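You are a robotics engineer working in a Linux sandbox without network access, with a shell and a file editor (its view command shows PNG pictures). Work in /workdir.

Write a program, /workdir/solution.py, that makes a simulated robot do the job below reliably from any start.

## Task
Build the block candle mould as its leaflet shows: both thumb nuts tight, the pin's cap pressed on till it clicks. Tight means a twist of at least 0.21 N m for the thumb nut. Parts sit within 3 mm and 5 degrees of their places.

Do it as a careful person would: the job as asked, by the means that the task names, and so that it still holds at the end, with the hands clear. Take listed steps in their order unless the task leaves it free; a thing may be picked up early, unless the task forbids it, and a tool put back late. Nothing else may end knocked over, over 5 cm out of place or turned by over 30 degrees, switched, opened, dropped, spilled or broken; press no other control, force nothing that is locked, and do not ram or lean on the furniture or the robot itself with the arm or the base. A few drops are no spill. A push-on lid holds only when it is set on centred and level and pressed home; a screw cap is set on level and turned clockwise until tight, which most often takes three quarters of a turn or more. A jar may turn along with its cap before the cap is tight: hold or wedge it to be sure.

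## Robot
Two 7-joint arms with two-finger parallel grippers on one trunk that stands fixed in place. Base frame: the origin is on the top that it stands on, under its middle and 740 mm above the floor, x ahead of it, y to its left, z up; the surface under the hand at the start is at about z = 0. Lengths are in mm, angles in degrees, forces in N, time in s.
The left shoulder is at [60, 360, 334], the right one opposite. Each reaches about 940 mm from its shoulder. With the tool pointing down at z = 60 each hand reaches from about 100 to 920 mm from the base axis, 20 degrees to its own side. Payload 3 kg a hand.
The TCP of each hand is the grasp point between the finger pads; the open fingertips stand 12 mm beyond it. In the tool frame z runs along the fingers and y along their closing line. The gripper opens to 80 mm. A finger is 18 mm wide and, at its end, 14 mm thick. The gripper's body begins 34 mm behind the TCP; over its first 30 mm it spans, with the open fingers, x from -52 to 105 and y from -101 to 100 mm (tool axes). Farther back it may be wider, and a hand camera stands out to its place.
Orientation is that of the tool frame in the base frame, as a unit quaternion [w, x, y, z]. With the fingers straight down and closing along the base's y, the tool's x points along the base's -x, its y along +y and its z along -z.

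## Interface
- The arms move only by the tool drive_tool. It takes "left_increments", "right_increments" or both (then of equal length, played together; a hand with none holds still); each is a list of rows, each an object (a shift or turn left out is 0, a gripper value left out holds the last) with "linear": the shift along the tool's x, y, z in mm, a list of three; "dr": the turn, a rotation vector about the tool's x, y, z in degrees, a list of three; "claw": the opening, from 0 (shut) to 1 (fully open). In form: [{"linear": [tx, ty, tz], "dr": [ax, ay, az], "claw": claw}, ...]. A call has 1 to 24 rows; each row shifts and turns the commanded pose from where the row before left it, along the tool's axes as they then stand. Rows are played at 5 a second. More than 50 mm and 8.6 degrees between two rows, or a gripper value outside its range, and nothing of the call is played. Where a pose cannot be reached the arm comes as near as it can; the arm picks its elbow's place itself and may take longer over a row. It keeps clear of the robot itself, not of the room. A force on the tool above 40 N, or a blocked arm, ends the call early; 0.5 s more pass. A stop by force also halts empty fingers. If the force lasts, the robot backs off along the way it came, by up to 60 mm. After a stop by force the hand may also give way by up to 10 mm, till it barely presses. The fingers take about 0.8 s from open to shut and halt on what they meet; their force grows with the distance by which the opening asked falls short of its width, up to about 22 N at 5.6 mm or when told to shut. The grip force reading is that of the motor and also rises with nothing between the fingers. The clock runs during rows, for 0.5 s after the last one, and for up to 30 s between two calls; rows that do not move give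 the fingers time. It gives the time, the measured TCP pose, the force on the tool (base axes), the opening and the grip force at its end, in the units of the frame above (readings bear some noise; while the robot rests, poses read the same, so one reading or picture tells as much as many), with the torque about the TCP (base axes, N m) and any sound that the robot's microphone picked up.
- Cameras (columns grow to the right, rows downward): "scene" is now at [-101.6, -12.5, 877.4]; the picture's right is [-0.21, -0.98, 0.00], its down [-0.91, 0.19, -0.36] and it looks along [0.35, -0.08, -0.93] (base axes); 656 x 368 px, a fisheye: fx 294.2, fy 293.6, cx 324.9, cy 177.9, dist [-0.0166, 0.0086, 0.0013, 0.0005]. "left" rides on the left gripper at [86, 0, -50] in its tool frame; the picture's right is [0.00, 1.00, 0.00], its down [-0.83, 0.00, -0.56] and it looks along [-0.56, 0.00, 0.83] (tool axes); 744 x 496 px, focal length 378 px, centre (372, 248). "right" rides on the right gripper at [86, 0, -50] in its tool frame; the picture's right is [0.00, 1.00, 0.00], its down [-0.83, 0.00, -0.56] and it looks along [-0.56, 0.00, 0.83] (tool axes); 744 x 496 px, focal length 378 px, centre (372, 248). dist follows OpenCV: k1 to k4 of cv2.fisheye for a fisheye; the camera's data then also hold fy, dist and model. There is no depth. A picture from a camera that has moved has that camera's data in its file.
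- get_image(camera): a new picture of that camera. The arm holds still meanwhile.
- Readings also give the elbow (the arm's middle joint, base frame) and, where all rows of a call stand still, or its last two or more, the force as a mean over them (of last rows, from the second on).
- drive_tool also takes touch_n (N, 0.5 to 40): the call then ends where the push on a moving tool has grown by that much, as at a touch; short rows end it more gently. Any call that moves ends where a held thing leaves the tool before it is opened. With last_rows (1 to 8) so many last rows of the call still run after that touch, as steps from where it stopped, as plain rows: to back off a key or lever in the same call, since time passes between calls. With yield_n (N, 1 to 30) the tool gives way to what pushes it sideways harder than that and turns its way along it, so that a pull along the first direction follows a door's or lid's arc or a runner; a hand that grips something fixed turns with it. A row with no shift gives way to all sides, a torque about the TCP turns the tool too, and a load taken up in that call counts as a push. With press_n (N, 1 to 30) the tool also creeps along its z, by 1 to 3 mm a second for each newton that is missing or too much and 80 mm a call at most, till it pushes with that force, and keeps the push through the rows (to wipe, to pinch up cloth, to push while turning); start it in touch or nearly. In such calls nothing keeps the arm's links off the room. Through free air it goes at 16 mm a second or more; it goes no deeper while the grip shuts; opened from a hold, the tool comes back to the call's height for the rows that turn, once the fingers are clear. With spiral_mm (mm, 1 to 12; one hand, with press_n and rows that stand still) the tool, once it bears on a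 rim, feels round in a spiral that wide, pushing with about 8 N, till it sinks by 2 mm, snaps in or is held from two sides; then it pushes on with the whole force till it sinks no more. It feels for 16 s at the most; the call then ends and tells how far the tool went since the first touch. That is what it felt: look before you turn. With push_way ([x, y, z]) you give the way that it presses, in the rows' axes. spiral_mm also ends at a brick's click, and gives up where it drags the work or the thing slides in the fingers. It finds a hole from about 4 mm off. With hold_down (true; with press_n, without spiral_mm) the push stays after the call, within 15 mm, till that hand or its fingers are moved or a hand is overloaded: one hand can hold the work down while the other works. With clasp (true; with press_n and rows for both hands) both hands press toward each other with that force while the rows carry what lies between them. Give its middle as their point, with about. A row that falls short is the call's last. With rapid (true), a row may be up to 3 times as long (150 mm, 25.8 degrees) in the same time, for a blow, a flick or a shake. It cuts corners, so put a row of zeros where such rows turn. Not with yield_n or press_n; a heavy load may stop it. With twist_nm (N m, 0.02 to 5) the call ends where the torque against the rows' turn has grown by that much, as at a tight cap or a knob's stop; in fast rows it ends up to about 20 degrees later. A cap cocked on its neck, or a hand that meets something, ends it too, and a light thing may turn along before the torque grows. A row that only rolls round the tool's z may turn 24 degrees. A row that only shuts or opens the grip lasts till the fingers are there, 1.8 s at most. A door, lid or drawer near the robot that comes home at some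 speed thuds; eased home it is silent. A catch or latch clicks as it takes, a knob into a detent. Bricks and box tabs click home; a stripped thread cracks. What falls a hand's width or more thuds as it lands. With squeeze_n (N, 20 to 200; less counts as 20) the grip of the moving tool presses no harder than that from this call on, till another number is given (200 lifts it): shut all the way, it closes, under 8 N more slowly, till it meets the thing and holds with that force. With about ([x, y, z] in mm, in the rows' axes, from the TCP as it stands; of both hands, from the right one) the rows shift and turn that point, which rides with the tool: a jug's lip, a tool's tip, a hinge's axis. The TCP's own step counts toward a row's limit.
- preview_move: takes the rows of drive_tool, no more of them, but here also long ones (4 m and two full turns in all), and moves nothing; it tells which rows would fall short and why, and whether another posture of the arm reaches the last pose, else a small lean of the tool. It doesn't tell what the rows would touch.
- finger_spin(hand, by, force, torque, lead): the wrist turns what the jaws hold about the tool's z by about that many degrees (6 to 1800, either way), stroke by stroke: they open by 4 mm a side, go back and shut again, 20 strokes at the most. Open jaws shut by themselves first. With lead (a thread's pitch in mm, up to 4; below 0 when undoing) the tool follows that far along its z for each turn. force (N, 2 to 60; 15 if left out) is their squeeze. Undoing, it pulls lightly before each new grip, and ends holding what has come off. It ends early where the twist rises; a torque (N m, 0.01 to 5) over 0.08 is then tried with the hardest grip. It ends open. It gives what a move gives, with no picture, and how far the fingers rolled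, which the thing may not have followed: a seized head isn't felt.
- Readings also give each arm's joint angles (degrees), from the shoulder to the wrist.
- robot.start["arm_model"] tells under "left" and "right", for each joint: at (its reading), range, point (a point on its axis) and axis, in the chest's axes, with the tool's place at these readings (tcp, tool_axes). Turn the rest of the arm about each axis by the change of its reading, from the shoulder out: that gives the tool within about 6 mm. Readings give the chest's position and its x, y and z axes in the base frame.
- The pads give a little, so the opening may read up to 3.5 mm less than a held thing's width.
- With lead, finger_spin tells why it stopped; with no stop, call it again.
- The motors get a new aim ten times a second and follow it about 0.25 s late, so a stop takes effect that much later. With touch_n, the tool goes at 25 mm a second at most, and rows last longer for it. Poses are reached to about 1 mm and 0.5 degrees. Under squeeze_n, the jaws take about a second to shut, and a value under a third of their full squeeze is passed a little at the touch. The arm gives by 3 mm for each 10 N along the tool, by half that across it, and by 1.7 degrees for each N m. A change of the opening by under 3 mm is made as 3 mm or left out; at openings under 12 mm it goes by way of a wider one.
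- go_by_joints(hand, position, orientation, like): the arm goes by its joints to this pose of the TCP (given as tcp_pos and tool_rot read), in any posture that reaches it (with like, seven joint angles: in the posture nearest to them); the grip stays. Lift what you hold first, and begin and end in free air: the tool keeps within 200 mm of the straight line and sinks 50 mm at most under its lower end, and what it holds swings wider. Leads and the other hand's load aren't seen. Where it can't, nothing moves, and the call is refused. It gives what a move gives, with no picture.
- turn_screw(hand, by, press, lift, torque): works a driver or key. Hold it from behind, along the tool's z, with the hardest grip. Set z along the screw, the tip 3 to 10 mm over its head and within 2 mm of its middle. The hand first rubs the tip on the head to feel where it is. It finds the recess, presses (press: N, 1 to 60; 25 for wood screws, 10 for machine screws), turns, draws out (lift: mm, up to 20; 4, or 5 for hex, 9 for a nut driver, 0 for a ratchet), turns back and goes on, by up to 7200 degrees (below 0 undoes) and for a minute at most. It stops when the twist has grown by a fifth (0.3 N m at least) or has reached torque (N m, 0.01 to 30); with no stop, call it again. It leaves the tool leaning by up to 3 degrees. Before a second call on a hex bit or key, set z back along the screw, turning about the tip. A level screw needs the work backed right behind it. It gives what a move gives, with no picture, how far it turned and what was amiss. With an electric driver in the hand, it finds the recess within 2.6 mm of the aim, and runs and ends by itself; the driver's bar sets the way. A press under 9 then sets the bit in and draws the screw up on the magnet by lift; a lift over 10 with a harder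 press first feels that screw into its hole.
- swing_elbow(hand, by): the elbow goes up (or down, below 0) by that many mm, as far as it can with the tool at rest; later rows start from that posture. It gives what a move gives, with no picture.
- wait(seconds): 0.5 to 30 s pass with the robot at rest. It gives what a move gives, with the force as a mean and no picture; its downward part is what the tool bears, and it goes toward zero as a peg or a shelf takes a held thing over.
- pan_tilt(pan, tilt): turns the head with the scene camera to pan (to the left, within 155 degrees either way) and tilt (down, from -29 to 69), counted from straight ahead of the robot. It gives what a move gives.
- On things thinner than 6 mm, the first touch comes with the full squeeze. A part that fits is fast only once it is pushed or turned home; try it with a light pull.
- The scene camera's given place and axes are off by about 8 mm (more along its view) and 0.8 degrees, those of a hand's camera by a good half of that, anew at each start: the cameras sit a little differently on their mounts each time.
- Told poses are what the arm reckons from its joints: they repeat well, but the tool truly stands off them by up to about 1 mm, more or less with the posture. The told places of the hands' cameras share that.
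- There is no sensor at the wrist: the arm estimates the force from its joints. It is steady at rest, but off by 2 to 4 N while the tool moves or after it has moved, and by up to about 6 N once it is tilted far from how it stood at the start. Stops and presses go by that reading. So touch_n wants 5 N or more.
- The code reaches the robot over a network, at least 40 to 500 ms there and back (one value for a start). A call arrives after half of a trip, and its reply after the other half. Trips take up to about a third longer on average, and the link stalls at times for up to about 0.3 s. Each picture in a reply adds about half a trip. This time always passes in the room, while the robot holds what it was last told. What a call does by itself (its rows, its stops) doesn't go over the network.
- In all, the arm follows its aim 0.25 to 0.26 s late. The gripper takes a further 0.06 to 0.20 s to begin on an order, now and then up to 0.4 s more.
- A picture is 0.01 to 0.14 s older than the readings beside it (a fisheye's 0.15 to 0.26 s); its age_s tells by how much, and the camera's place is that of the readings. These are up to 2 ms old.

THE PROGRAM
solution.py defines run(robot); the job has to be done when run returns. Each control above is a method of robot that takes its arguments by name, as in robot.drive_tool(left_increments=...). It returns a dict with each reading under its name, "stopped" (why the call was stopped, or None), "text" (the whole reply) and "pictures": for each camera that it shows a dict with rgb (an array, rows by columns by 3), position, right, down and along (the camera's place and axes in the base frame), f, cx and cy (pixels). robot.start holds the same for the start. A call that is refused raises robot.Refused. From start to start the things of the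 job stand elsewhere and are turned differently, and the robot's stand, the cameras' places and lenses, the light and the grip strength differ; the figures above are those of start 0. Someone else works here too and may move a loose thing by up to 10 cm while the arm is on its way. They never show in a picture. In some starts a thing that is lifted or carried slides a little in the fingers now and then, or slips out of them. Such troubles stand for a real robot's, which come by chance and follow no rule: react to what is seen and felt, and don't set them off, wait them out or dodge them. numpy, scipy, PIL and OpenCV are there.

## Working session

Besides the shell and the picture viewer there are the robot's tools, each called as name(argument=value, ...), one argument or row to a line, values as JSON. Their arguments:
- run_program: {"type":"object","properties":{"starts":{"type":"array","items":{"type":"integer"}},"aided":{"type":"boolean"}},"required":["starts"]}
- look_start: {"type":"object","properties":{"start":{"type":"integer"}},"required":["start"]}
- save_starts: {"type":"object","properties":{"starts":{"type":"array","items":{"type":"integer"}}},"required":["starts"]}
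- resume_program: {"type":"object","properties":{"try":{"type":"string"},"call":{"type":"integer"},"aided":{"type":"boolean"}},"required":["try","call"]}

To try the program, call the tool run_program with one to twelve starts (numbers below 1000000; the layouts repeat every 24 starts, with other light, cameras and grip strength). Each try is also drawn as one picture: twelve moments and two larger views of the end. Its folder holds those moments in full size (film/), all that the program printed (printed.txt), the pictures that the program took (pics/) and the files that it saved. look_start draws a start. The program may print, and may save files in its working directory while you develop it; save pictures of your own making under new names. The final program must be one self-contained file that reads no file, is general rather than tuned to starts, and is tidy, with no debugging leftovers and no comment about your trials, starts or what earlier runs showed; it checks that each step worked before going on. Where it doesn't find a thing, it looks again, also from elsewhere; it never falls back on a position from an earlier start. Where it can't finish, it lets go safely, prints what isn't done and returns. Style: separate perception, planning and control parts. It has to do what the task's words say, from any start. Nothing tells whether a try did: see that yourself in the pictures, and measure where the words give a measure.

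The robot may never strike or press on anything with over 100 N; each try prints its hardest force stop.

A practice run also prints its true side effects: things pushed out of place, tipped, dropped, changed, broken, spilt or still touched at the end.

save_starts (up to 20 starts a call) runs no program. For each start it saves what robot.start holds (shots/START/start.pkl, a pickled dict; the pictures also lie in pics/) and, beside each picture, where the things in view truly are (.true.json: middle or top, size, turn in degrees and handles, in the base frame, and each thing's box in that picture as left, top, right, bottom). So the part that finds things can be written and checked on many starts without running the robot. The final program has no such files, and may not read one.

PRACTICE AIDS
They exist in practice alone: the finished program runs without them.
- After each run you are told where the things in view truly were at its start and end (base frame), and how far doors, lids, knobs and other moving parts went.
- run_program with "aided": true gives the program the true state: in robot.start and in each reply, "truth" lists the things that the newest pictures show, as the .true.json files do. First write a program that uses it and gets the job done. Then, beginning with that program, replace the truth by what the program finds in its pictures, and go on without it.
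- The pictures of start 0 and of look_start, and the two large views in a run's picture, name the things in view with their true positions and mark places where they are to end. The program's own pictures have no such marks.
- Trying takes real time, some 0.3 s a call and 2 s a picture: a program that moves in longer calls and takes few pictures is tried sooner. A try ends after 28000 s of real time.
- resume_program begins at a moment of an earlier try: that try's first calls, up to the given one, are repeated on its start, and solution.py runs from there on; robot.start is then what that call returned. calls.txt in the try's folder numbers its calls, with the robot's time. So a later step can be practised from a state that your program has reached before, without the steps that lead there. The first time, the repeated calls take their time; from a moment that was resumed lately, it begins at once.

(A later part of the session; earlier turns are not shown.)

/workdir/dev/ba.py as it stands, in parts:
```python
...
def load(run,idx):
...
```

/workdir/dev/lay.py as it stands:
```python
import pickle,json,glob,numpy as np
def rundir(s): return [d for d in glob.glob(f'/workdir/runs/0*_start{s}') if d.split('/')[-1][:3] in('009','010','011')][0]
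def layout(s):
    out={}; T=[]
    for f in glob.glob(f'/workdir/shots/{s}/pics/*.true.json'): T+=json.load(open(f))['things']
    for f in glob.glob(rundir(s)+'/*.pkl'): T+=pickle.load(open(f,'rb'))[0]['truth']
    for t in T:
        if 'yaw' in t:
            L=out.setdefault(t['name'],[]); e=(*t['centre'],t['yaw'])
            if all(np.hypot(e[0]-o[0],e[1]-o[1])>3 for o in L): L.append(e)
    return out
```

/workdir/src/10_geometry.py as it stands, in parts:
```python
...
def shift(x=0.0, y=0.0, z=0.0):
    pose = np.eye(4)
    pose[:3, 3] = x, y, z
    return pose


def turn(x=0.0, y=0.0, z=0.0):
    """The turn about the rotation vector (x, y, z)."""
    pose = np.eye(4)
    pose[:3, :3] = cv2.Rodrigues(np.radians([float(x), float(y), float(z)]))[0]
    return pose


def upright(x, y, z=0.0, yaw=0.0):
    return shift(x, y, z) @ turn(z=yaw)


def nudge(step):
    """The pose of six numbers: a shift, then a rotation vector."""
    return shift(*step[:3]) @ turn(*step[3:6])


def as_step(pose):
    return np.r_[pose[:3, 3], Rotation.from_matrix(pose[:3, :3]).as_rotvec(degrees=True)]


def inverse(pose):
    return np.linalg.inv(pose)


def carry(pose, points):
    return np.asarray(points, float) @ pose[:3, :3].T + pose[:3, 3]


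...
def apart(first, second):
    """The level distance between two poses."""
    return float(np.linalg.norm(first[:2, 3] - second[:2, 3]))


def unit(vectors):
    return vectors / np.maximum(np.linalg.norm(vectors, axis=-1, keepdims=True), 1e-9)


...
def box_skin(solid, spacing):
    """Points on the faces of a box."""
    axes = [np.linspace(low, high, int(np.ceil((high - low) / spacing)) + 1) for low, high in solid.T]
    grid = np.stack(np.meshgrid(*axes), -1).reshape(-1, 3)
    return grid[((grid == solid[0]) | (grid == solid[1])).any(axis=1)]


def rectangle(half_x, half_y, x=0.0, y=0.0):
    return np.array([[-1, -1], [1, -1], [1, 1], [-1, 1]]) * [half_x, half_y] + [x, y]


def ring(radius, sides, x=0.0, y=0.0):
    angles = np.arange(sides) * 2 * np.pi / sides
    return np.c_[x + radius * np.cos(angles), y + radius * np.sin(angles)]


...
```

```bash
cd /workdir; cat > src/20_kit.py <<'EOF'


# ================================================================================================
# The kit
# ================================================================================================

class Shape:
    """The edges that a camera can see of a thing, and boxes that fill it."""

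    def __init__(self, spacing, *solids):
        self.spacing = spacing
        self.solids = np.array(solids)
        self.skin = np.concatenate([box_skin(solid, max(5.0, spacing)) for solid in solids])
        self.edges = np.zeros((0, 4, 3))  # a point, the edge's way, and the normals of its two faces
        self.rods = []

    def line(self, start, end, face, other_face):
        start, way = np.array(start, float), np.subtract(end, start)
        count = max(1, round(np.linalg.norm(way) / self.spacing) - 1)
        samples = [[start + way * (k + 1) / (count + 1), unit(way), face, other_face]
                   for k in range(count)]
        self.edges = np.concatenate([self.edges, samples])
        return self

    def rim(self, outline, z, up=1, hole=False):
        """The border of a face that looks up or down; outlines run anticlockwise."""
        for start, end in zip(outline, np.roll(outline, -1, axis=0)):
            side = [0, 0, up] if hole else np.cross([*unit(end - start), 0], [0, 0, 1])
            self.line([*start, z], [*end, z], [0, 0, up], side)
        return self

    def prism(self, outline, low, high):
        ways = np.c_[unit(np.roll(outline, -1, axis=0) - outline), np.zeros(len(outline))]
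        for corner, before, after in zip(outline, np.roll(ways, 1, axis=0), ways):
            if np.cross(before, after)[2] > 0:
                self.line([*corner, low], [*corner, high], *np.cross([before, after], [0, 0, 1]))
        return self.rim(outline, high).rim(outline, low, up=-1)

    def bore(self, outline, low, high):
        return self.rim(outline, high, hole=True).rim(outline, low, up=-1, hole=True)

    def rod(self, radius, low, high, x=0.0):
        self.rods.append((radius, low, high, x))
        return self

    def seen_from(self, eye):
        """Points on the edges that face an eye, and the edges' ways there."""
        facing = np.einsum('nk,nfk->nf', unit(eye - self.edges[:, 0]), self.edges[:, 2:]).max(axis=1)
        seen = [self.edges[facing > 0.12, :2]]
        for radius, low, high, x in self.rods:
            off = eye[:2] - [x, 0]
            if np.linalg.norm(off) > 2 * radius:
                heights = np.linspace(low, high, round((high - low) / self.spacing) + 2)[1:-1]
                for side in (1, -1):
                    angle = np.arctan2(off[1], off[0]) + side * np.arccos(radius / np.linalg.norm(off))
                    seen.append([[[x + radius * np.cos(angle), radius * np.sin(angle), z], [0, 0, 1]]
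                                 for z in heights])
        return np.concatenate(seen).transpose(1, 0, 2)


def level_spots(outline, z):
    return np.c_[outline, np.full(len(outline), z)]


def axis_spots(low, high):
    return np.outer(np.linspace(low, high, 6), [0, 0, 1])


BASE_TOP, STUD_X, STUD_TIP, SOCKET_AT, POST_TOP, PIN_TIP = 20.0, 78.0, 138.0, 36.0, 106.0, 144.0
SOCKETS = rectangle(SOCKET_AT, SOCKET_AT)


def base_shape():
    studs = [box((x - r, x + r), r, span) for x in (-STUD_X, STUD_X)
             for r, span in ((6, (BASE_TOP, POST_TOP)), (3, (POST_TOP, STUD_TIP)))]
    shape = Shape(3.0, box(95, 56, (0, BASE_TOP)), *studs).prism(rectangle(95, 56), 0, BASE_TOP)
    shape.rim(rectangle(24, 24), BASE_TOP, hole=True)
    for x, y in SOCKETS:
        shape.rim(rectangle(9.5, 9.5, x, y), BASE_TOP, hole=True)
    for x in (-STUD_X, STUD_X):
        shape.rod(6, BASE_TOP, POST_TOP, x).rod(3, POST_TOP + 2, STUD_TIP - 2, x)
    return shape


def post_shape():
    side = np.array([(-9, -9), (-2.5, -9), (-2.5, -5), (2.5, -5), (2.5, -9)])
    outline = np.concatenate([side @ turn(z=90 * k)[:2, :2].T for k in range(4)])
    ribs = [box(x, y, (0, 100)) for x in ((-9, -2.5), (2.5, 9)) for y in ((-9, -2.5), (2.5, 9))]
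    shape = Shape(5.0, box(5, 5, (0, 100)), *ribs).prism(outline, 0, 100)
    shape.spacing = 1.3
    return shape.rim(outline, 100).rim(outline, 0, up=-1)


def wall_shape():
    shape = Shape(4.0, box(30.5, 2, (0, 86))).prism(rectangle(30.5, 2), 0, 86)
    shape.spacing = 1.0
    for x in (-30.5, 30.5):
        for z, up in ((0, -1), (86, 1)):
            shape.line([x, -2, z], [x, 2, z], [0, 0, up], [np.sign(x), 0, 0])
    return shape


def frame_shape():
    half = np.array([(-47, -47), (47, -47), (47, -13), (90, -13), (90, 13), (47, 13)])
    rails = [box(*spans, (0, 10)) for rail in ((-47, -29), (29, 47))
             for spans in ((47, rail), (rail, 47))]
    shape = Shape(3.0, *rails, box((47, 90), 13, (0, 10)), box((-90, -47), 13, (0, 10)))
    shape.prism(np.r_[half, -half], 0, 10).prism(rectangle(29, 29)[::-1], 0, 10)
    return shape.bore(ring(3.75, 12, STUD_X), 0, 10).bore(ring(3.75, 12, -STUD_X), 0, 10)


def bar_shape():
    shape = Shape(3.0, box(90, 9, (0, 8))).prism(rectangle(90, 9), 0, 8).bore(ring(3.3, 12), 0, 8)
    return shape.bore(ring(3.75, 12, STUD_X), 0, 8).bore(ring(3.75, 12, -STUD_X), 0, 8)


def rack_shape():
    shape = Shape(5.0, box(73.3, 126.2, (0, 18))).prism(rectangle(73.3, 126.2), 0, 18)
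    for x, y in rectangle(25, 25, -26.5, 78.5):
        shape.rim(rectangle(10, 10, x, y), 18, hole=True)
    return shape.rim(ring(11.4, 24, 50.4, 78.5), 18, hole=True)


@dataclass(eq=False)
class Kind:
    """One sort of thing. Its frame has the origin under its middle and z up, as it is built in."""
    name: str
    shape: Shape
    paint: str
    spots: np.ndarray  # points inside it, where a camera sees its paint
    period: float = 180.0  # the turn about z after which it looks the same
    rests: tuple = (np.eye(4),)  # the ways it can lie on the table


BASE = Kind('base', base_shape(), 'metal', level_spots(np.r_[[(0, 0)], rectangle(65, 40)], 18))
RACK = Kind('rack', rack_shape(), 'wood', period=360.0,
            spots=level_spots(np.r_[[(30, 0)], rectangle(18, 110, 45), rectangle(18, 40, 45)], 16))
LEAFLET = Kind('leaflet', Shape(12.0, box(210, (0, 4), (0, 297))).prism(rectangle(210, 2, 0, 2), 0, 297),
               'paper', np.array([(x, 2, 6) for x in (0, -200, -100, 100, 200)]), 360.0, (turn(x=-27),))
PAD = Kind('pad', Shape(2.0, box(23, 23, (0, 14))).prism(rectangle(23, 23), 0, 14)
           .rim(ring(11, 24), 14, hole=True), 'pink', level_spots(ring(17, 8), 12), 90.0)
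PIN = Kind('pin', Shape(3.0, box(2, 2, (0, 118)), box(10, 10, (0, 3))).rod(2, 4, 116)
           .rim(ring(10, 24), 3), 'metal', axis_spots(5, 110), 0.0)
POST = Kind('post', post_shape(), 'metal', axis_spots(25, 95), 90.0)
WALL_SPOTS = np.array([(x, 0, z) for z in (50, 80) for x in (0, -20, 20)])
FLUTED_WALL = Kind('fluted wall', wall_shape(), 'teal', WALL_SPOTS)
SMOOTH_WALL = Kind('smooth wall', wall_shape(), 'amber', WALL_SPOTS)
FRAME = Kind('frame', frame_shape(), 'black',
             level_spots(np.r_[ring(38, 4), rectangle(38, 38), [(62, 0), (-62, 0)]], 8),
             rests=(shift(z=12),))
BAR = Kind('bar', bar_shape(), 'red', level_spots([(x, 0) for x in (12, -12, 45, -45, 66, -66)], 6),
           rests=(shift(z=12),))
NUT = Kind('nut', Shape(2.0, box(13.6, 13.6, (0, 13))).rim(ring(13.8, 36), 13).rod(13.8, 3, 13)
           .rim(ring(13.8, 36), 3, up=-1).rim(ring(3.25, 12), 13, hole=True),
           'brass', level_spots(ring(8.5, 6), 11), 0.0)
CAP = Kind('cap', Shape(1.5, box(9, 9, (0, 15))).rim(ring(9, 24), 0, up=-1).rod(9, 0, 12)
           .rim(ring(7.5, 24), 15), 'black', level_spots(np.r_[[(0, 0)], ring(4, 5)], 8), 0.0)


@dataclass(eq=False)
class Thing:
    """A thing in the room. Its place is counted from what it stands on, and moves with that."""
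    kind: Kind
    place: np.ndarray
    on: object = None

    @property
    def pose(self):
        return self.place if self.on is None else self.on.pose @ self.place

    def put(self, pose, on=None):
        self.place, self.on = pose if on is None else inverse(on.pose) @ pose, on


def hand_solids(opening):
    """Boxes that fill the gripper and its camera, in the tool frame; the first six are the fingers."""
    fingers = [box(half, np.sort(side * (opening / 2 + np.array(out))), span) for side in (1, -1)
               for half, out, span in ((9, (0, 14), (-10, 12)), (10.5, (0, 21), (-22, -10)),
                                       (10.5, (0, 27), (-35, -22)))]
    return np.array([*fingers, box(22, 101, (-103, -34)), box((-52, -22), 16, (-76, -38)),
                     box((76, 117), 14, (-80, -41)), box((22, 100), 14, (-103, -66)),
                     box(45, 45, (-170, -100))])
EOF
cat > src/30_perception.py <<'EOF'


# ================================================================================================
# Perception
# ================================================================================================

# Spans of hue (degrees), saturation, and brightness as a share of the picture's median.
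PAINTS = {
    'metal': ((0, 360), (0, 0.3), (0.25, 9)), 'paper': ((0, 360), (0, 0.35), (0.5, 9)),
    'black': ((0, 360), (0, 0.45), (0, 0.7)), 'wood': ((18, 48), (0.2, 0.75), (0.3, 9)),
    'pink': ((305, 368), (0.12, 0.6), (0.5, 9)), 'red': ((345, 378), (0.4, 1), (0.3, 9)),
    'brass': ((25, 62), (0.5, 1), (0.3, 9)), 'teal': ((140, 215), (0.12, 1), (0.15, 9)),
    'amber': ((20, 55), (0.2, 0.9), (0.25, 9)),
}


@dataclass
class Sighting:
    pose: np.ndarray
    support: float  # the share of the edge points in view that lie on an edge of the picture
    points: int


class View:
    """One picture of a hand camera, with the pose of the tool and the camera's place on it."""

    def __init__(self, picture, tool, mount, opening):
        self.rgb = picture['rgb'].astype(np.float32)
        self.focal, self.centre = picture['f'], np.array([picture['cx'], picture['cy']]) - 0.5
        self.tool, self.mount, self.opening = tool, mount, opening
        self._maps = {}

    @property
    def camera(self):
        return self.tool @ self.mount

    @property
    def eye(self):
        return self.camera[:3, 3]

    def pixels(self, points):
        local = (points - self.eye) @ self.camera[:3, :3]
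        return local[..., :2] / np.maximum(local[..., 2:], 1e-3) * self.focal + self.centre

    def cells(self, points):
        """Rows and columns of points; those outside the picture fall on its border."""
        at = np.clip(self.pixels(points) + 0.5, 0, np.array(self.rgb.shape[1::-1]) - 1).astype(int)
        return at[..., 1], at[..., 0]

    def _kept(self, key, make):
        if key not in self._maps:
            self._maps[key] = make()
        return self._maps[key]

    @property
    def blind(self):
        """The picture's border, and where it shows the fingers."""
        def make():
            mask = np.ones(self.rgb.shape[:2], np.uint8)
            mask[6:-6, 6:-6] = 0
            for finger in hand_solids(self.opening)[:6]:
                corners = self.pixels(carry(self.tool, box_skin(finger, 99)))
                cv2.fillConvexPoly(mask, cv2.convexHull(corners.round().astype(np.int32)), 1)
            return cv2.dilate(mask, np.ones((5, 5), np.uint8)) > 0
        return self._kept('blind', make)

    def painted(self, paint):
        """1 where the picture shows a paint, 0 where it doesn't, and a half where it is blind."""
        def make():
            hue, saturation, value = cv2.split(cv2.cvtColor(cv2.blur(self.rgb, (3, 3)), cv2.COLOR_RGB2HSV))
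            hues, *spans = PAINTS[paint]
            mask = (hue - hues[0]) % 360 <= hues[1] - hues[0]
            for levels, (low, high) in zip((saturation, value / np.median(value[~self.blind])), spans):
                mask &= (levels >= low) & (levels <= high)
            return np.where(self.blind, 0.5, mask).astype(np.float32)
        return self._kept(paint, make)

    def edge_maps(self, spread):
        """For eight ways of an edge: how clear an edge of that way lies within so many pixels."""
        def make():
            smooth = cv2.GaussianBlur(self.rgb, (0, 0), 0.8)
            gx, gy = (cv2.Sobel(smooth, -1, *order, scale=1 / 8) for order in ((1, 0), (0, 1)))
            rises = [np.linalg.norm(gy * np.float32(np.cos(way)) - gx * np.float32(np.sin(way)), axis=2)
                     for way in np.arange(8) * np.pi / 8]
            disc = cv2.getStructuringElement(cv2.MORPH_ELLIPSE, (2 * spread + 1,) * 2)
            maps = []
            for k in range(8):
                clear = np.clip((rises[k] - 1.5 * rises[k - 4] - 1) / 8, 0, 1)
                clear = cv2.blur(cv2.dilate(clear, disc), (spread | 1, spread | 1))
                maps.append(np.where(self.blind, 0.35, clear))
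            return np.array(maps, np.float32)
        return self._kept(spread, make)

    def sees(self, points, blockers):
        """Which points are in the picture and behind none of the (pose, boxes) blockers."""
        seen = ~self.blind[self.cells(points)]
        for pose, solids in blockers:
            starts = carry(inverse(pose), points)[:, None]
            ways = unit(carry(inverse(pose), self.eye) - starts) + 1e-9
            low, high = (solids[:, 0] + 0.3 - starts) / ways, (solids[:, 1] - 0.3 - starts) / ways
            enter, leave = np.minimum(low, high).max(axis=2), np.maximum(low, high).min(axis=2)
            near = np.linalg.norm(self.eye - points, axis=1)[:, None]
            seen &= ~((enter > 0.5) & (enter < leave) & (enter < near)).any(axis=1)
        return seen

    def edge_offsets(self, at, across, reach):
        """How far across, in pixels, the picture's edge lies from each point, and if there is one."""
        steps = np.arange(-reach - 1, reach + 1.01, 0.5)
        beside = np.array([-1, 0, 1])[:, None] * (across[:, None, None, ::-1] * [1, -1])
        grid = at[:, None, None] + steps[:, None, None] * across[:, None, None] + beside
        samples = cv2.remap(self.rgb, grid.reshape(len(at), -1, 2).astype(np.float32), None, cv2.INTER_CUBIC)
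        profile = samples.reshape(len(at), len(steps), 3, 3).mean(axis=2)
        rise = np.linalg.norm(profile[:, 2:] - profile[:, :-2], axis=2)
        before, here, after, steps = rise[:, :-2], rise[:, 1:-1], rise[:, 2:], steps[2:-2]
        merit = here * (here >= before) * (here >= after) * np.exp(-0.5 * (steps / reach) ** 2)
        best = np.arange(len(at)), merit.argmax(axis=1)
        bend = np.minimum(before - 2 * here + after, -1e-6)[best]
        return steps[best[1]] + np.clip(0.25 * (before - after)[best] / bend, -0.25, 0.25), merit[best] > 6

    def outline(self, shape, pose, blockers):
        """The edge points of a shape that this picture should show, and the edges' ways."""
        points, ways = shape.seen_from(carry(inverse(pose), self.eye))
        seen = self.sees(carry(pose, points), [*blockers, (pose, shape.solids)])
        return points[seen], ways[seen]


def fit(views, shape, start, pivot, slack, blockers=(), reaches=(4, 3, 2, 1.5, 1.5)):
    """Draws a pose onto the pictures' edges. Slack is how far it may be off, in the pivot's axes."""
    def placed(step):
        return pivot @ nudge(step) @ inverse(pivot) @ start

    step, stiffness = np.zeros(6), 1 / np.square(slack)
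    for reach in reaches:
        pose, rows = placed(step), [np.zeros((0, 8))]
        for view in views:
            points, ways = view.outline(shape, pose, blockers)
            if len(points):
                at = view.pixels(carry(pose, points))
                across = unit(view.pixels(carry(pose, points + 0.1 * ways)) - at)[:, ::-1] * [1, -1]
                slopes = [((view.pixels(carry(placed(step + small), points)) - at) * across).sum(axis=1)
                          for small in np.eye(6) * 0.01]
                rows.append(np.c_[np.transpose(slopes) / 0.01, np.transpose(view.edge_offsets(at, across, reach))])
        rows = np.concatenate(rows)
        slopes, offsets, found, change = rows[:, :6], rows[:, 6], rows[:, 7] > 0, np.zeros(6)
        for _ in range(5):
            weights = found / (1 + ((offsets - slopes @ change) / max(0.35, reach / 4)) ** 2)
            change = np.linalg.solve(slopes.T * weights @ slopes + np.diag(stiffness),
                                     slopes.T * weights @ offsets - stiffness * step)
        step = step + change
    on_edge = found & (np.abs(offsets - slopes @ change) < 0.8)
    return Sighting(placed(step), on_edge.sum() / max(len(rows), 1), len(rows))


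def edge_merit(view, points, ways, shifts, spread):
    """How well edge points lie on the picture's edges when moved by each of the shifts."""
    if not len(points):
        return np.zeros(len(shifts))
    some = np.linspace(0, len(points) - 1, min(len(points), 110)).astype(int)
    moved = points[some] + shifts[:, None]
    way = view.pixels(moved + ways[some]) - view.pixels(moved)
    bins = np.round(np.arctan2(way[..., 1], way[..., 0]) * 8 / np.pi).astype(int) % 8
    return view.edge_maps(spread)[(bins, *view.cells(moved))].mean(axis=1)


def paint_merit(view, kind, pose, shifts=np.zeros((1, 3))):
    """The share of a thing's spots that show its paint, when it is moved by each of the shifts."""
    return view.painted(kind.paint)[view.cells(carry(pose, kind.spots) + shifts[:, None])].mean(axis=1)
EOF
cat > dev/env.py <<'EOF'
import glob,pickle,time,json,sys
for f in sorted(glob.glob('/workdir/src/*.py')): exec(compile(open(f).read(),f,'exec'))
exec(open('/workdir/dev/lay.py').read())
np.set_printoptions(linewidth=200,suppress=True,precision=2)
def cam_of(p):
    T=np.eye(4); T[:3,:3]=Rotation.from_matrix(np.c_[p['right'],p['down'],p['along']]).as_matrix(); T[:3,3]=p['position']; return T
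NOM=shift(86,0,-50); NOM[:3,:3]=np.array([[0,1,0],[-.829,0,-.559],[-.559,0,.829]]).T
def mkview(r,corr=np.zeros(6),opening=80):
    p=list(r['pictures'].values())[0]; return View(p,cam_of(p)@inverse(NOM),NOM@nudge(corr),opening)
def draw(view,items,scale=1,crop=None,blockers=(),gain=1.2):
    """items: (shape,pose); crop=(world point, half size px)"""
    if crop is None: M=np.array([[scale,0,(scale-1)/2],[0,scale,(scale-1)/2]],float); size=(int(744*scale),int(496*scale))
    else:
        c=view.pixels(np.array(crop[0],float)); h=crop[1]; M=np.array([[scale,0,-(c[0]-h)*scale],[0,scale,-(c[1]-h)*scale]]); size=(int(2*h*scale),)*2
    im=cv2.warpAffine(np.clip(view.rgb[:,:,::-1]*gain,0,255).astype(np.uint8),M,size,flags=cv2.INTER_CUBIC)
    for (sh,pose),col in zip(items,itertools.cycle([(0,0,255),(0,255,0),(255,0,0),(0,255,255),(255,0,255)])):
        P,_=view.outline(sh,pose,blockers)
        for p in view.pixels(carry(pose,P))@M[:,:2].T+M[:,2]: cv2.circle(im,(int(p[0]*16),int(p[1]*16)),12,col,-1,cv2.LINE_AA,4)
    return np.ascontiguousarray(im[::-1,::-1])
def grid(ims,cols,out='/workdir/tmp/m.png'):
    h=max(i.shape[0] for i in ims); w=max(i.shape[1] for i in ims)
    ims=[cv2.copyMakeBorder(i,0,h-i.shape[0],0,w-i.shape[1],0) for i in ims]; ims+=[ims[0]*0]*(-len(ims)%cols)
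    cv2.imwrite(out,np.vstack([np.hstack(ims[i:i+cols]) for i in range(0,len(ims),cols)]))
EOF
cat > dev/t_fit.py <<'EOF'
exec(open('/workdir/dev/env.py').read())
corr=np.array([-1.27,2.6,-6.2,-.22,.14,0])
def V(i,c=corr): return mkview(pickle.load(open(glob.glob(f'runs/006_start8/snap_{i:02d}_*.pkl')[0],'rb')),c)
for i in range(1,13):
    v=V(i); B=upright(279,-117,0,-89); t=time.time()
    s=fit([v],BASE.shape,B,B,[3,3,3,2,2,2]); print(i,as_step(s.pose),round(s.support,2),s.points,round(time.time()-t,2))
ims=[]
for i in (21,22,23,24,1,6):
    v=V(i)
    for k,P in((NUT,(397,-75,0,0)),(NUT,(158,-198,0,0)),(CAP,(415,-166,0,0)),(PAD,(111,-125,0,29))):
        B=upright(*P)
        if v.sees(B[None,:3,3],[])[0] and np.linalg.norm(v.eye-B[:3,3])<260:
            s=fit([v],k.shape,B,B,[3,3,.3,.2,.2,3]); print(i,k.name,as_step(s.pose),round(s.support,2),s.points,paint_merit(v,k,s.pose))
            h=380/np.linalg.norm(v.eye-B[:3,3])*(36 if k is PAD else 20); ims.append(draw(v,[(k.shape,s.pose)],150/h,(B[:3,3]+[0,0,7],h)))
grid(ims,6)
v=V(14); im=v.rgb[:,:,::-1].astype(np.uint8).copy(); im[v.blind]=im[v.blind]//2+np.array([100,0,0],np.uint8); cv2.imwrite('tmp/m2.png',im[300:])
EOF
python3 dev/t_fit.py
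```

```text
1 [ 278.34 -117.75    0.38    0.15   -0.14  -88.68] 0.87 515 0.04
2 [ 278.26 -117.89    0.3    -0.     -0.03  -88.63] 0.96 515 0.03
3 [ 278.02 -117.76    0.05    0.01   -0.02  -88.58] 0.98 517 0.03
4 [ 277.71 -117.58   -0.18   -0.31    0.19  -88.57] 0.97 515 0.03
5 [ 278.26 -117.41    0.14    0.16    0.24  -88.61] 0.97 400 0.02
6 [ 278.29 -118.16    0.27    0.05    0.06  -88.62] 0.95 478 0.03
7 [ 277.98 -117.83   -0.21    0.04    0.1   -88.58] 0.96 459 0.03
8 [ 278.29 -117.76    0.25    0.12    0.    -88.61] 0.93 478 0.03
9 [ 278.14 -117.8     0.43    0.07   -0.04  -88.6 ] 0.9 465 0.03
10 [ 278.16 -117.4     0.53    0.08    0.09  -88.59] 0.98 402 0.02
11 [ 278.09 -118.16    0.13    0.03    0.05  -88.63] 0.95 479 0.03
12 [ 278.55 -117.61   -0.02    0.13   -0.09  -88.56] 0.85 510 0.03
22 nut [ 157.99 -199.11   -0.02    0.01   -0.01    0.  ] 0.97 73 [1.]
22 pad [ 110.85 -125.01   -0.42    0.02   -0.07   28.63] 0.84 146 [1.]
23 nut [396.94 -75.6    0.01   0.01  -0.    -0.  ] 0.96 70 [1.]
23 cap [ 414.04 -166.36   -0.03    0.01   -0.      0.  ] 0.72 46 [1.]
24 nut [396.97 -75.69   0.01   0.    -0.01  -0.  ] 1.0 70 [1.]
24 cap [ 414.56 -165.99   -0.03   -0.     -0.      0.  ] 0.79 42 [1.]
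```

View /workdir/tmp/m.png

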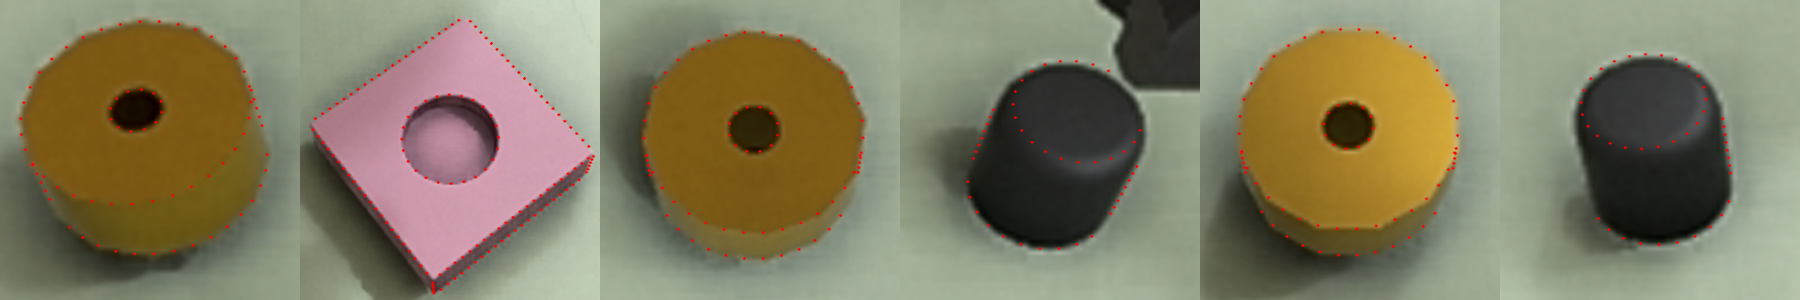

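View /workdir/tmp/m2.png

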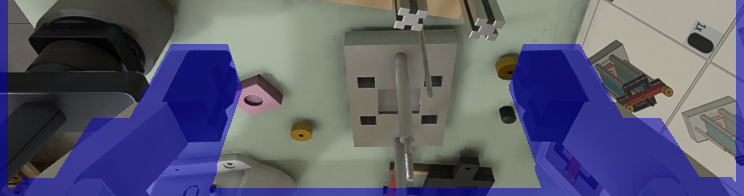

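```bash
cd /workdir; python3 - <<'EOF'
import re
s=open('src/20_kit.py').read()
s=s.replace('''    def rod(self, radius, low, high, x=0.0):''','''    def brow(self, outline, z):
        """A rounded upper border, which shows only on the far side."""
        for start, end in zip(outline, np.roll(outline, -1, axis=0)):
            inward = np.cross([0, 0, 1], [*unit(end - start), 0]) + [0, 0, 0.15]
            self.line([*start, z], [*end, z], inward, inward)
        return self

    def rod(self, radius, low, high, x=0.0):''')
s=s.replace(".rim(ring(7.5, 24), 15), 'black'",".brow(ring(8.5, 36), 14.2), 'black'").replace(".rim(ring(9, 24), 0, up=-1).rod(9, 0, 12)",".rim(ring(9, 36), 0, up=-1).rod(9, 0, 12)")
open('src/20_kit.py','w').write(s)
s=open('src/30_perception.py').read()
s=s[:s.index('def edge_merit')]+'''def edge_merit(view, shape, pose, shifts, grain, blockers):
    """How well a shape's edges lie on the picture's when it is moved by each of some close shifts."""
    middle = shift(*shifts.mean(axis=0)) @ pose
    facing = len(shape.seen_from(carry(inverse(middle), view.eye))[0])
    points, ways = view.outline(shape, middle, blockers)
    if not len(points):
        return np.full(len(shifts), UNSEEN)
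    some = np.linspace(0, len(points) - 1, min(len(points), 110)).astype(int)
    way = view.pixels(carry(middle, (points + ways)[some])) - view.pixels(carry(middle, points[some]))
    bins = np.round(np.arctan2(way[:, 1], way[:, 0]) * 8 / np.pi).astype(int) % 8
    spread = int(np.clip(0.7 * grain * view.focal / np.linalg.norm(view.eye - middle[:3, 3]), 1, 6))
    merit = view.edge_maps(spread)[(bins, *view.cells(carry(pose, points[some]) + shifts[:, None]))]
    return UNSEEN + (merit.mean(axis=1) - UNSEEN) * len(points) / facing


def paint_merit(views, kind, pose, shifts=np.zeros((1, 3)), spots=slice(None)):
    """The share of a thing's spots that show its paint, when it is moved by each of the shifts."""
    points = carry(pose, kind.spots[spots]) + shifts[:, None]
    return np.mean([view.painted(kind.paint)[view.cells(points)].mean(axis=1) for view in views], axis=0)


def likely_poses(views, kind, poses, shifts, grain, blockers, least_paint):
    """Tries each pose moved by each shift; gives the best (merit, pose) of every patch, best first."""
    best = {}
    for pose in poses:
        kept = shifts[paint_merit(views, kind, pose, shifts, slice(1)) >= min(least_paint, 0.5)]
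        kept = kept[paint_merit(views, kind, pose, kept) >= least_paint]
        patches = (kept[:, :2] - shifts[:, :2].min(axis=0)) // 45 @ [1, 1000]
        for patch in np.unique(patches):
            near = kept[patches == patch]
            merit = np.mean([edge_merit(view, kind.shape, pose, near, grain, blockers)
                             for view in views], axis=0)
            if merit.max() > best.get(patch, (0,))[0]:
                best[patch] = merit.max(), shift(*near[merit.argmax()]) @ pose
    return sorted(best.values(), key=lambda pair: -pair[0])


def lattice(step, *halves):
    """Points a step apart in a box around the origin."""
    axes = [np.arange(-(half // step), half // step + 1) * step for half in halves]
    return np.stack(np.meshgrid(*axes, indexing='ij'), -1).reshape(-1, len(halves)).astype(float)


class Table:
    """Where pictures from above show the table top, and where they show it bare."""
    GRAIN = 3.0

    def __init__(self, views):
        grid = np.stack(np.meshgrid(np.arange(-60, 640, self.GRAIN), np.arange(-860, 500, self.GRAIN), 0,
                                    indexing='ij'), -1)[:, :, 0]
        bare = np.zeros(grid.shape[:2], np.uint8)
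        for view in views:
            cells = view.cells(grid)
            tint = np.log(cv2.blur(view.rgb, (3, 3))[cells] + 1)
            tint, seen = tint - tint.mean(axis=2, keepdims=True), ~view.blind[cells]
            before_robot = seen & (np.abs(grid[..., :2] - [280, -80]) < [200, 380]).all(axis=2)
            usual = np.median(tint[before_robot], axis=0)
            for width in (0.1, 0.05, 0.03):
                usual = np.median(tint[before_robot & (np.linalg.norm(tint - usual, axis=2) < width)], axis=0)
            bare |= seen & (np.linalg.norm(tint - usual, axis=2) < 0.045)
        _, labels, stats, _ = cv2.connectedComponentsWithStats(cv2.morphologyEx(bare, cv2.MORPH_OPEN, np.ones((3, 3))))
        bare = (labels > 0) & (stats[labels, cv2.CC_STAT_AREA] > 1000)
        top = cv2.fillConvexPoly(np.zeros(bare.shape, np.uint8), cv2.convexHull(cv2.findNonZero(np.uint8(bare))), 1)
        self.grid = grid
        self.covered = grid[(top > 0) & ~bare]
        self.room = cv2.distanceTransform(np.uint8(bare), cv2.DIST_L2, 5) * self.GRAIN


LYING = (4, 4, 0.7, 0.3, 0.3, 4)  # how far a first guess at a thing on the table may be off


def find_on_table(views, kind, where, blockers, yaws=None):
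    """Sightings of a kind lying with its first spot over any of the points, best first."""
    poses = []
    for rest in kind.rests:
        anchored = shift(*-carry(rest, kind.spots[0])[:2]) @ rest
        radius = np.linalg.norm(carry(anchored, kind.shape.edges[:, 0])[:, :2], axis=1).max()
        step = np.degrees(1.5 * Table.GRAIN / radius)
        low, high = yaws or (0, kind.period if abs(rest[2, 2]) > 0.99 else 360)
        poses += [turn(z=yaw) @ anchored for yaw in np.arange(low, max(high, low + 1), step)]
    found = []
    for _, pose in likely_poses(views, kind, poses, where, Table.GRAIN, blockers, 0.7)[:12]:
        seen = fit(views, kind.shape, pose, shift(*pose[:3, 3]), LYING, blockers, (3, 2, 1.5, 1.5))
        seen.support *= paint_merit(views, kind, seen.pose)[0] * min(1, seen.points / 30)
        found.append(seen)
    return sorted(found, key=lambda seen: -seen.support)
'''
s=s.replace("np.where(self.blind, 0.35, clear)","np.where(self.blind, UNSEEN, clear)").replace('''

@dataclass
class Sighting''','''UNSEEN = 0.35  # what an edge counts for where a picture can't show it


@dataclass
class Sighting''')
open('src/30_perception.py','w').write(s)
EOF
cat > dev/t_find.py <<'EOF'
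exec(open('/workdir/dev/env.py').read())
LL=pickle.load(open('dev/layouts.pkl','rb'))
N={'mould leaflet':LEAFLET,'mould base':BASE,'rack':RACK,'top frame':FRAME,'centring bar':BAR,'mould pad':PAD,'thumb nut':NUT,'pin cap':CAP}
ims=[]
for s in map(int,sys.argv[2:]):
    v=mkview(pickle.load(open(rundir(s)+f'/{sys.argv[1]}.pkl','rb'))[0]); T=Table([v]); L=LL[s]
    P=np.array(L['corner post']); R=upright(*P[:,:2].mean(0),0,P[0,3])@shift(26.5,-78.5); L['rack']=[(R[0,3],R[1,3],0,P[0,3])]
    row=f'{s:2d}'; items=[]; bl=[]; tt=[]
    for n,k in N.items():
        t=time.time(); where=T.covered
        if k is LEAFLET: where=where[where[:,0]>420]
        F=find_on_table([v],k,where,bl,(-102,-78) if k is LEAFLET else None); tt.append(time.time()-t)
        tr=[upright(*e[:2],0,e[3])@shift(y=-96*(k is LEAFLET)) for e in L[n]+(L.get('puzzle leaflet',[]) if k is LEAFLET else [])]
        d=[min(apart(f.pose,x) for x in tr) for f in F]
        good=[max([f.support for f in F if apart(f.pose,x)<20],default=0) for x in tr]; bad=max([f.support for f,e in zip(F,d) if e>=20],default=0)
        row+=f' {k.name[:4]} '+','.join(f'{g*100:.0f}' for g in good)+f'/{bad*100:.0f}'+('!' if bad>=min(good) else ' ')
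        got=[]
        for f in F:
            if len(got)<(2 if k in(NUT,LEAFLET) else 1) and all(apart(f.pose,g)>(300 if k is LEAFLET else 20) for g in got): got.append(f.pose); items.append((k.shape,f.pose)); bl.append((f.pose,k.shape.solids))
    print(row,np.round(tt,1))
    ims.append(draw(v,items,.85))
grid(ims[:6],3)
EOF
python3 dev/t_find.py o2 0 1 2 3 4 5
```

```text
 0 leaf 82/75  base 93/79  rack 64/42  fram 89/27  bar 86/48  pad 100/30  nut 94,90/42  cap 100/78  [ 1.6 40.8  5.4  2.5  0.3  0.2  0.1  0.2]
 1 leaf 81/92! base 92/49  rack 76/42  fram 76/36  bar 80/46  pad 99/41  nut 96,95/64  cap 100/76  [ 1.4 53.6  6.7  3.4  0.6  0.4  0.2  0.2]
 2 leaf 80/79  base 87/81  rack 85/46  fram 95/26  bar 92/50  pad 99/20  nut 82,100/45  cap 100/68  [ 1.5 37.9  5.2  2.8  0.4  0.2  0.1  0.3]
 3 leaf 0/86! base 93/51  rack 69/38  fram 89/40  bar 95/46  pad 85/0  nut 83,87/53  cap 98/83  [ 1.4 37.2  4.3  3.   0.4  0.2  0.1  0.2]
 4 leaf 78/95! base 94/52  rack 89/41  fram 69/32  bar 77/25  pad 98/31  nut 0,95/44! cap 58/79! [ 2.4 53.6 11.   3.6  0.6  0.4  0.1  0.3]
 5 leaf 100/88  base 94/75  rack 81/47  fram 92/50  bar 98/59  pad 86/0  nut 88,0/36! cap 100/76  [ 1.5 53.6  7.1  3.8  0.5  0.2  0.1  0.2]
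```

View /workdir/tmp/m.png

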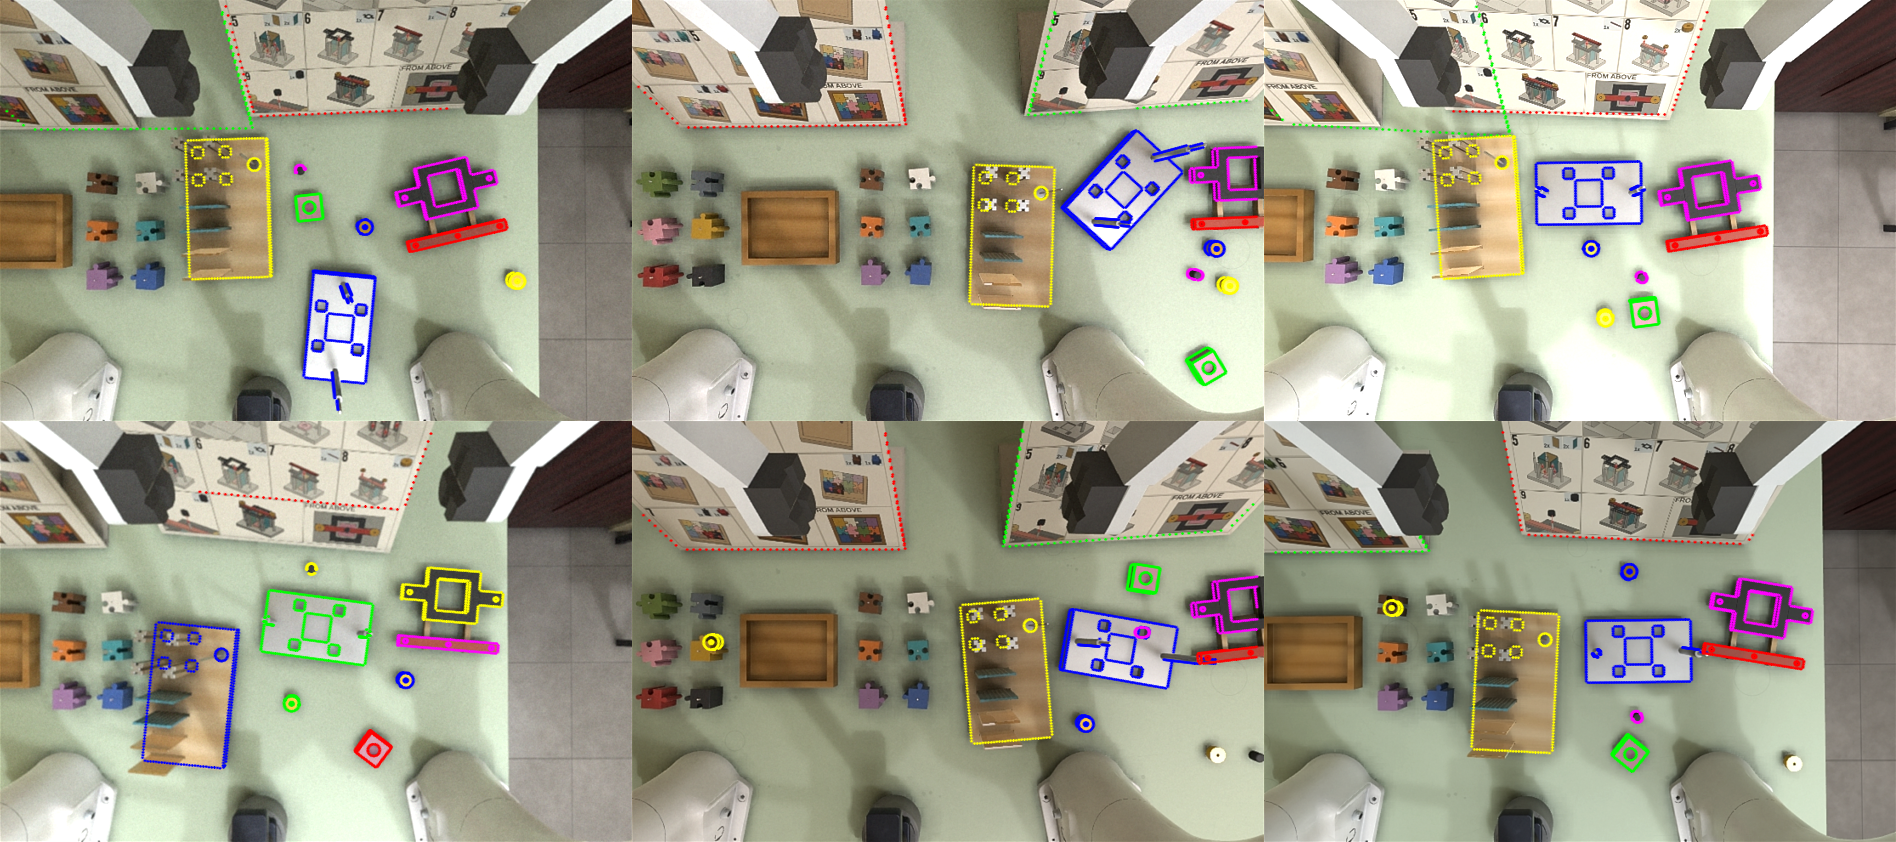

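```bash
cd /workdir; python3 - <<'EOF'
s=open('src/30_perception.py').read()
s=s[:s.index('def paint_merit')]+'''def paint_merit(views, kind, pose, shifts=np.zeros((1, 3))):
    """The share of a thing's spots that show its paint, when it is moved by each of the shifts."""
    points = carry(pose, kind.spots) + shifts[:, None]
    return np.mean([view.painted(kind.paint)[view.cells(points)].mean(axis=1) for view in views], axis=0)


def likely_poses(views, shape, trials, grain, blockers):
    """Trials are pairs of a pose and shifts for it. Gives the best of every patch, best first."""
    best = {}
    for pose, shifts in trials:
        patches = (shifts[:, :2] + 25) // 50 @ [1, 1000]
        for patch in np.unique(patches):
            near = shifts[patches == patch]
            merit = np.mean([edge_merit(view, shape, pose, near, grain, blockers) for view in views], axis=0)
            if merit.max() > best.get(patch, (-1,))[0]:
                best[patch] = merit.max(), shift(*near[merit.argmax()]) @ pose
    return [pose for _, pose in sorted(best.values(), key=lambda pair: -pair[0])]


def lattice(step, *halves):
    """Points a step apart in a box around the origin."""
    axes = [np.arange(-(half // step), half // step + 1) * step for half in halves]
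    return np.stack(np.meshgrid(*axes, indexing='ij'), -1).reshape(-1, len(halves)).astype(float)


class Table:
    """Where pictures from above show the table top bare, and where something covers it."""
    GRAIN, CORNER, CELLS = 3.0, np.array([-90.0, -870.0]), (250, 460)

    def __init__(self, views):
        self.views = views
        grid = np.dstack([np.indices(self.CELLS).transpose(1, 2, 0) * self.GRAIN + self.CORNER,
                          np.zeros(self.CELLS)])
        before_robot = (np.abs(grid[..., :2] - [280, -80]) < [200, 380]).all(axis=2)
        bare = np.zeros(self.CELLS, np.uint8)
        for view in views:
            cells = view.cells(grid)
            tint = np.log(cv2.blur(view.rgb, (3, 3))[cells] + 1)
            tint, seen = tint - tint.mean(axis=2, keepdims=True), ~view.blind[cells]
            sample = tint[seen & before_robot]
            usual = np.median(sample, axis=0)
            for width in (0.1, 0.05, 0.03):
                usual = np.median(sample[np.linalg.norm(sample - usual, axis=1) < width], axis=0)
            bare |= seen & (np.linalg.norm(tint - usual, axis=2) < 0.045)
        _, labels, stats, _ = cv2.connectedComponentsWithStats(cv2.morphologyEx(bare, cv2.MORPH_OPEN, np.ones((3, 3))))
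        bare = np.uint8((labels > 0) & (stats[labels, cv2.CC_STAT_AREA] > 1000))
        top = cv2.fillConvexPoly(np.zeros_like(bare), cv2.convexHull(cv2.findNonZero(bare)), 1)
        self.points, self.covered = grid[top > 0], grid[top > bare]
        self._room = cv2.distanceTransform(bare, cv2.DIST_L2, 5) * self.GRAIN

    def room(self, points):
        """How far the table is bare around each point."""
        cells = np.clip((points[..., :2] - self.CORNER) / self.GRAIN + 0.5, 0, np.subtract(self.CELLS, 1)).astype(int)
        return self._room[cells[..., 0], cells[..., 1]]

    def find(self, kind, blockers, where=None, yaws=None):
        """Sightings of a kind that lies by itself on the table, best first."""
        where, trials = self.covered if where is None else where, []
        for rest in kind.rests:
            rest = shift(*-carry(rest, kind.spots[0])[:2]) @ rest
            outline = carry(rest, kind.shape.skin)[:, :2]
            step = np.degrees(1.5 * self.GRAIN / np.linalg.norm(outline, axis=1).max())
            low, high = yaws or (0, kind.period if abs(rest[2, 2]) > 0.99 else 360)
            for yaw in np.arange(low, max(high, low + 1), step):
                pose, shifts = turn(z=yaw) @ rest, where
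                for spot in carry(pose, kind.spots):
                    shifts = shifts[self.room(shifts + spot) <= 2 * self.GRAIN]
                shifts = shifts[self._apartness(kind, pose, shifts) >= 0.3]
                trials.append((pose, shifts[paint_merit(self.views, kind, pose, shifts) >= 0.45]))
        found = []
        for pose in likely_poses(self.views, kind.shape, trials, self.GRAIN, blockers)[:10]:
            seen = fit(self.views, kind.shape, pose, shift(*pose[:3, 3]), LYING, blockers, (3, 2, 1.5, 1.5))
            seen.support *= min(1, seen.points / 30) * (1 + paint_merit(self.views, kind, seen.pose)[0]) / 2
            seen.support *= min(1, 0.5 + self._apartness(kind, seen.pose)[0])
            found.append(seen)
        return sorted(found, key=lambda seen: -seen.support)

    def _apartness(self, kind, pose, shifts=np.zeros((1, 3))):
        """The share of a band around a thing in which the table is bare."""
        corners = carry(pose, kind.shape.corners)[:, :2].astype(np.float32)
        middle, size, angle = cv2.minAreaRect(corners)
        band = cv2.boxPoints((middle, np.add(size, 18), angle))
        sides = np.roll(band, -1, axis=0) - band
        band = np.concatenate([corner + np.outer(np.arange(0.5, count) / count, side) for corner, side in zip(band, sides)
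                               for count in [round(16 * np.linalg.norm(side) / np.linalg.norm(sides, axis=1).sum())]])
        return (self.room(band + shifts[:, None, :2]) > 0).mean(axis=1)
'''
s=s.replace('''UNSEEN = 0.35''','''LYING = (4, 4, 0.7, 0.3, 0.3, 4)  # how far a first guess at a thing on the table may be off
UNSEEN = 0.35''')
s=s.replace('''            return np.where(self.blind, 0.5, mask).astype(np.float32)''','''            glare = (value > 235) & ~mask
            return np.where(self.blind | glare, 0.5, mask).astype(np.float32)''').replace("and a half where it is blind.","a half where it is blind or dazzled.")
open('src/30_perception.py','w').write(s)
s=open('src/20_kit.py').read()
s=s.replace("        self.edges = np.zeros((0, 4, 3))","        self.corners = np.concatenate([box_skin(solid, 999) for solid in solids])\n        self.edges = np.zeros((0, 4, 3))")
s=s.replace("rectangle(65, 40)]","rectangle(88, 49)]").replace("rectangle(18, 110, 45), rectangle(18, 40, 45)]","rectangle(45, 118, 20), rectangle(18, 40, 45)]")
open('src/20_kit.py','w').write(s)
s=open('dev/t_find.py').read()
s=s.replace("find_on_table([v],k,where,bl,","T.find(k,bl,where,")
open('dev/t_find.py','w').write(s)
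EOF
python3 dev/t_find.py o2 0 1 2 3 4 5
```

```text
 0 leaf 74/55  base 94/70  rack 60/50  fram 89/43  bar 86/54  pad 100/42  nut 94,89/40  cap 100/78  [ 0.5 15.9  6.8  5.2  1.5  1.1  0.2  0.3]
 1 leaf 66/92! base 92/55  rack 86/47  fram 80/41  bar 82/40  pad 99/55  nut 96,95/60  cap 100/74  [ 0.5 14.5  6.   5.1  1.5  0.8  0.1  0.2]
 2 leaf 75/59  base 87/65  rack 80/33  fram 95/39  bar 92/54  pad 99/40  nut 82,100/43  cap 100/57  [ 0.4 10.7  6.   4.   1.6  1.   0.2  0.3]
 3 leaf 0/84! base 93/55  rack 65/31  fram 89/28  bar 97/46  pad 84/44  nut 84,88/44  cap 98/55  [ 0.4 12.6  4.4  4.1  1.2  0.7  0.2  0.1]
 4 leaf 68/95! base 94/49  rack 89/54  fram 77/36  bar 74/59  pad 98/45  nut 67,95/58  cap 55/68! [ 0.3 13.8  8.1  5.4  2.4  1.1  0.2  0.3]
 5 leaf 94/66  base 94/65  rack 81/50  fram 92/47  bar 98/64  pad 86/34  nut 88,0/36! cap 100/52  [ 0.3 10.7  5.8  6.3  2.1  1.2  0.2  0.3]
```

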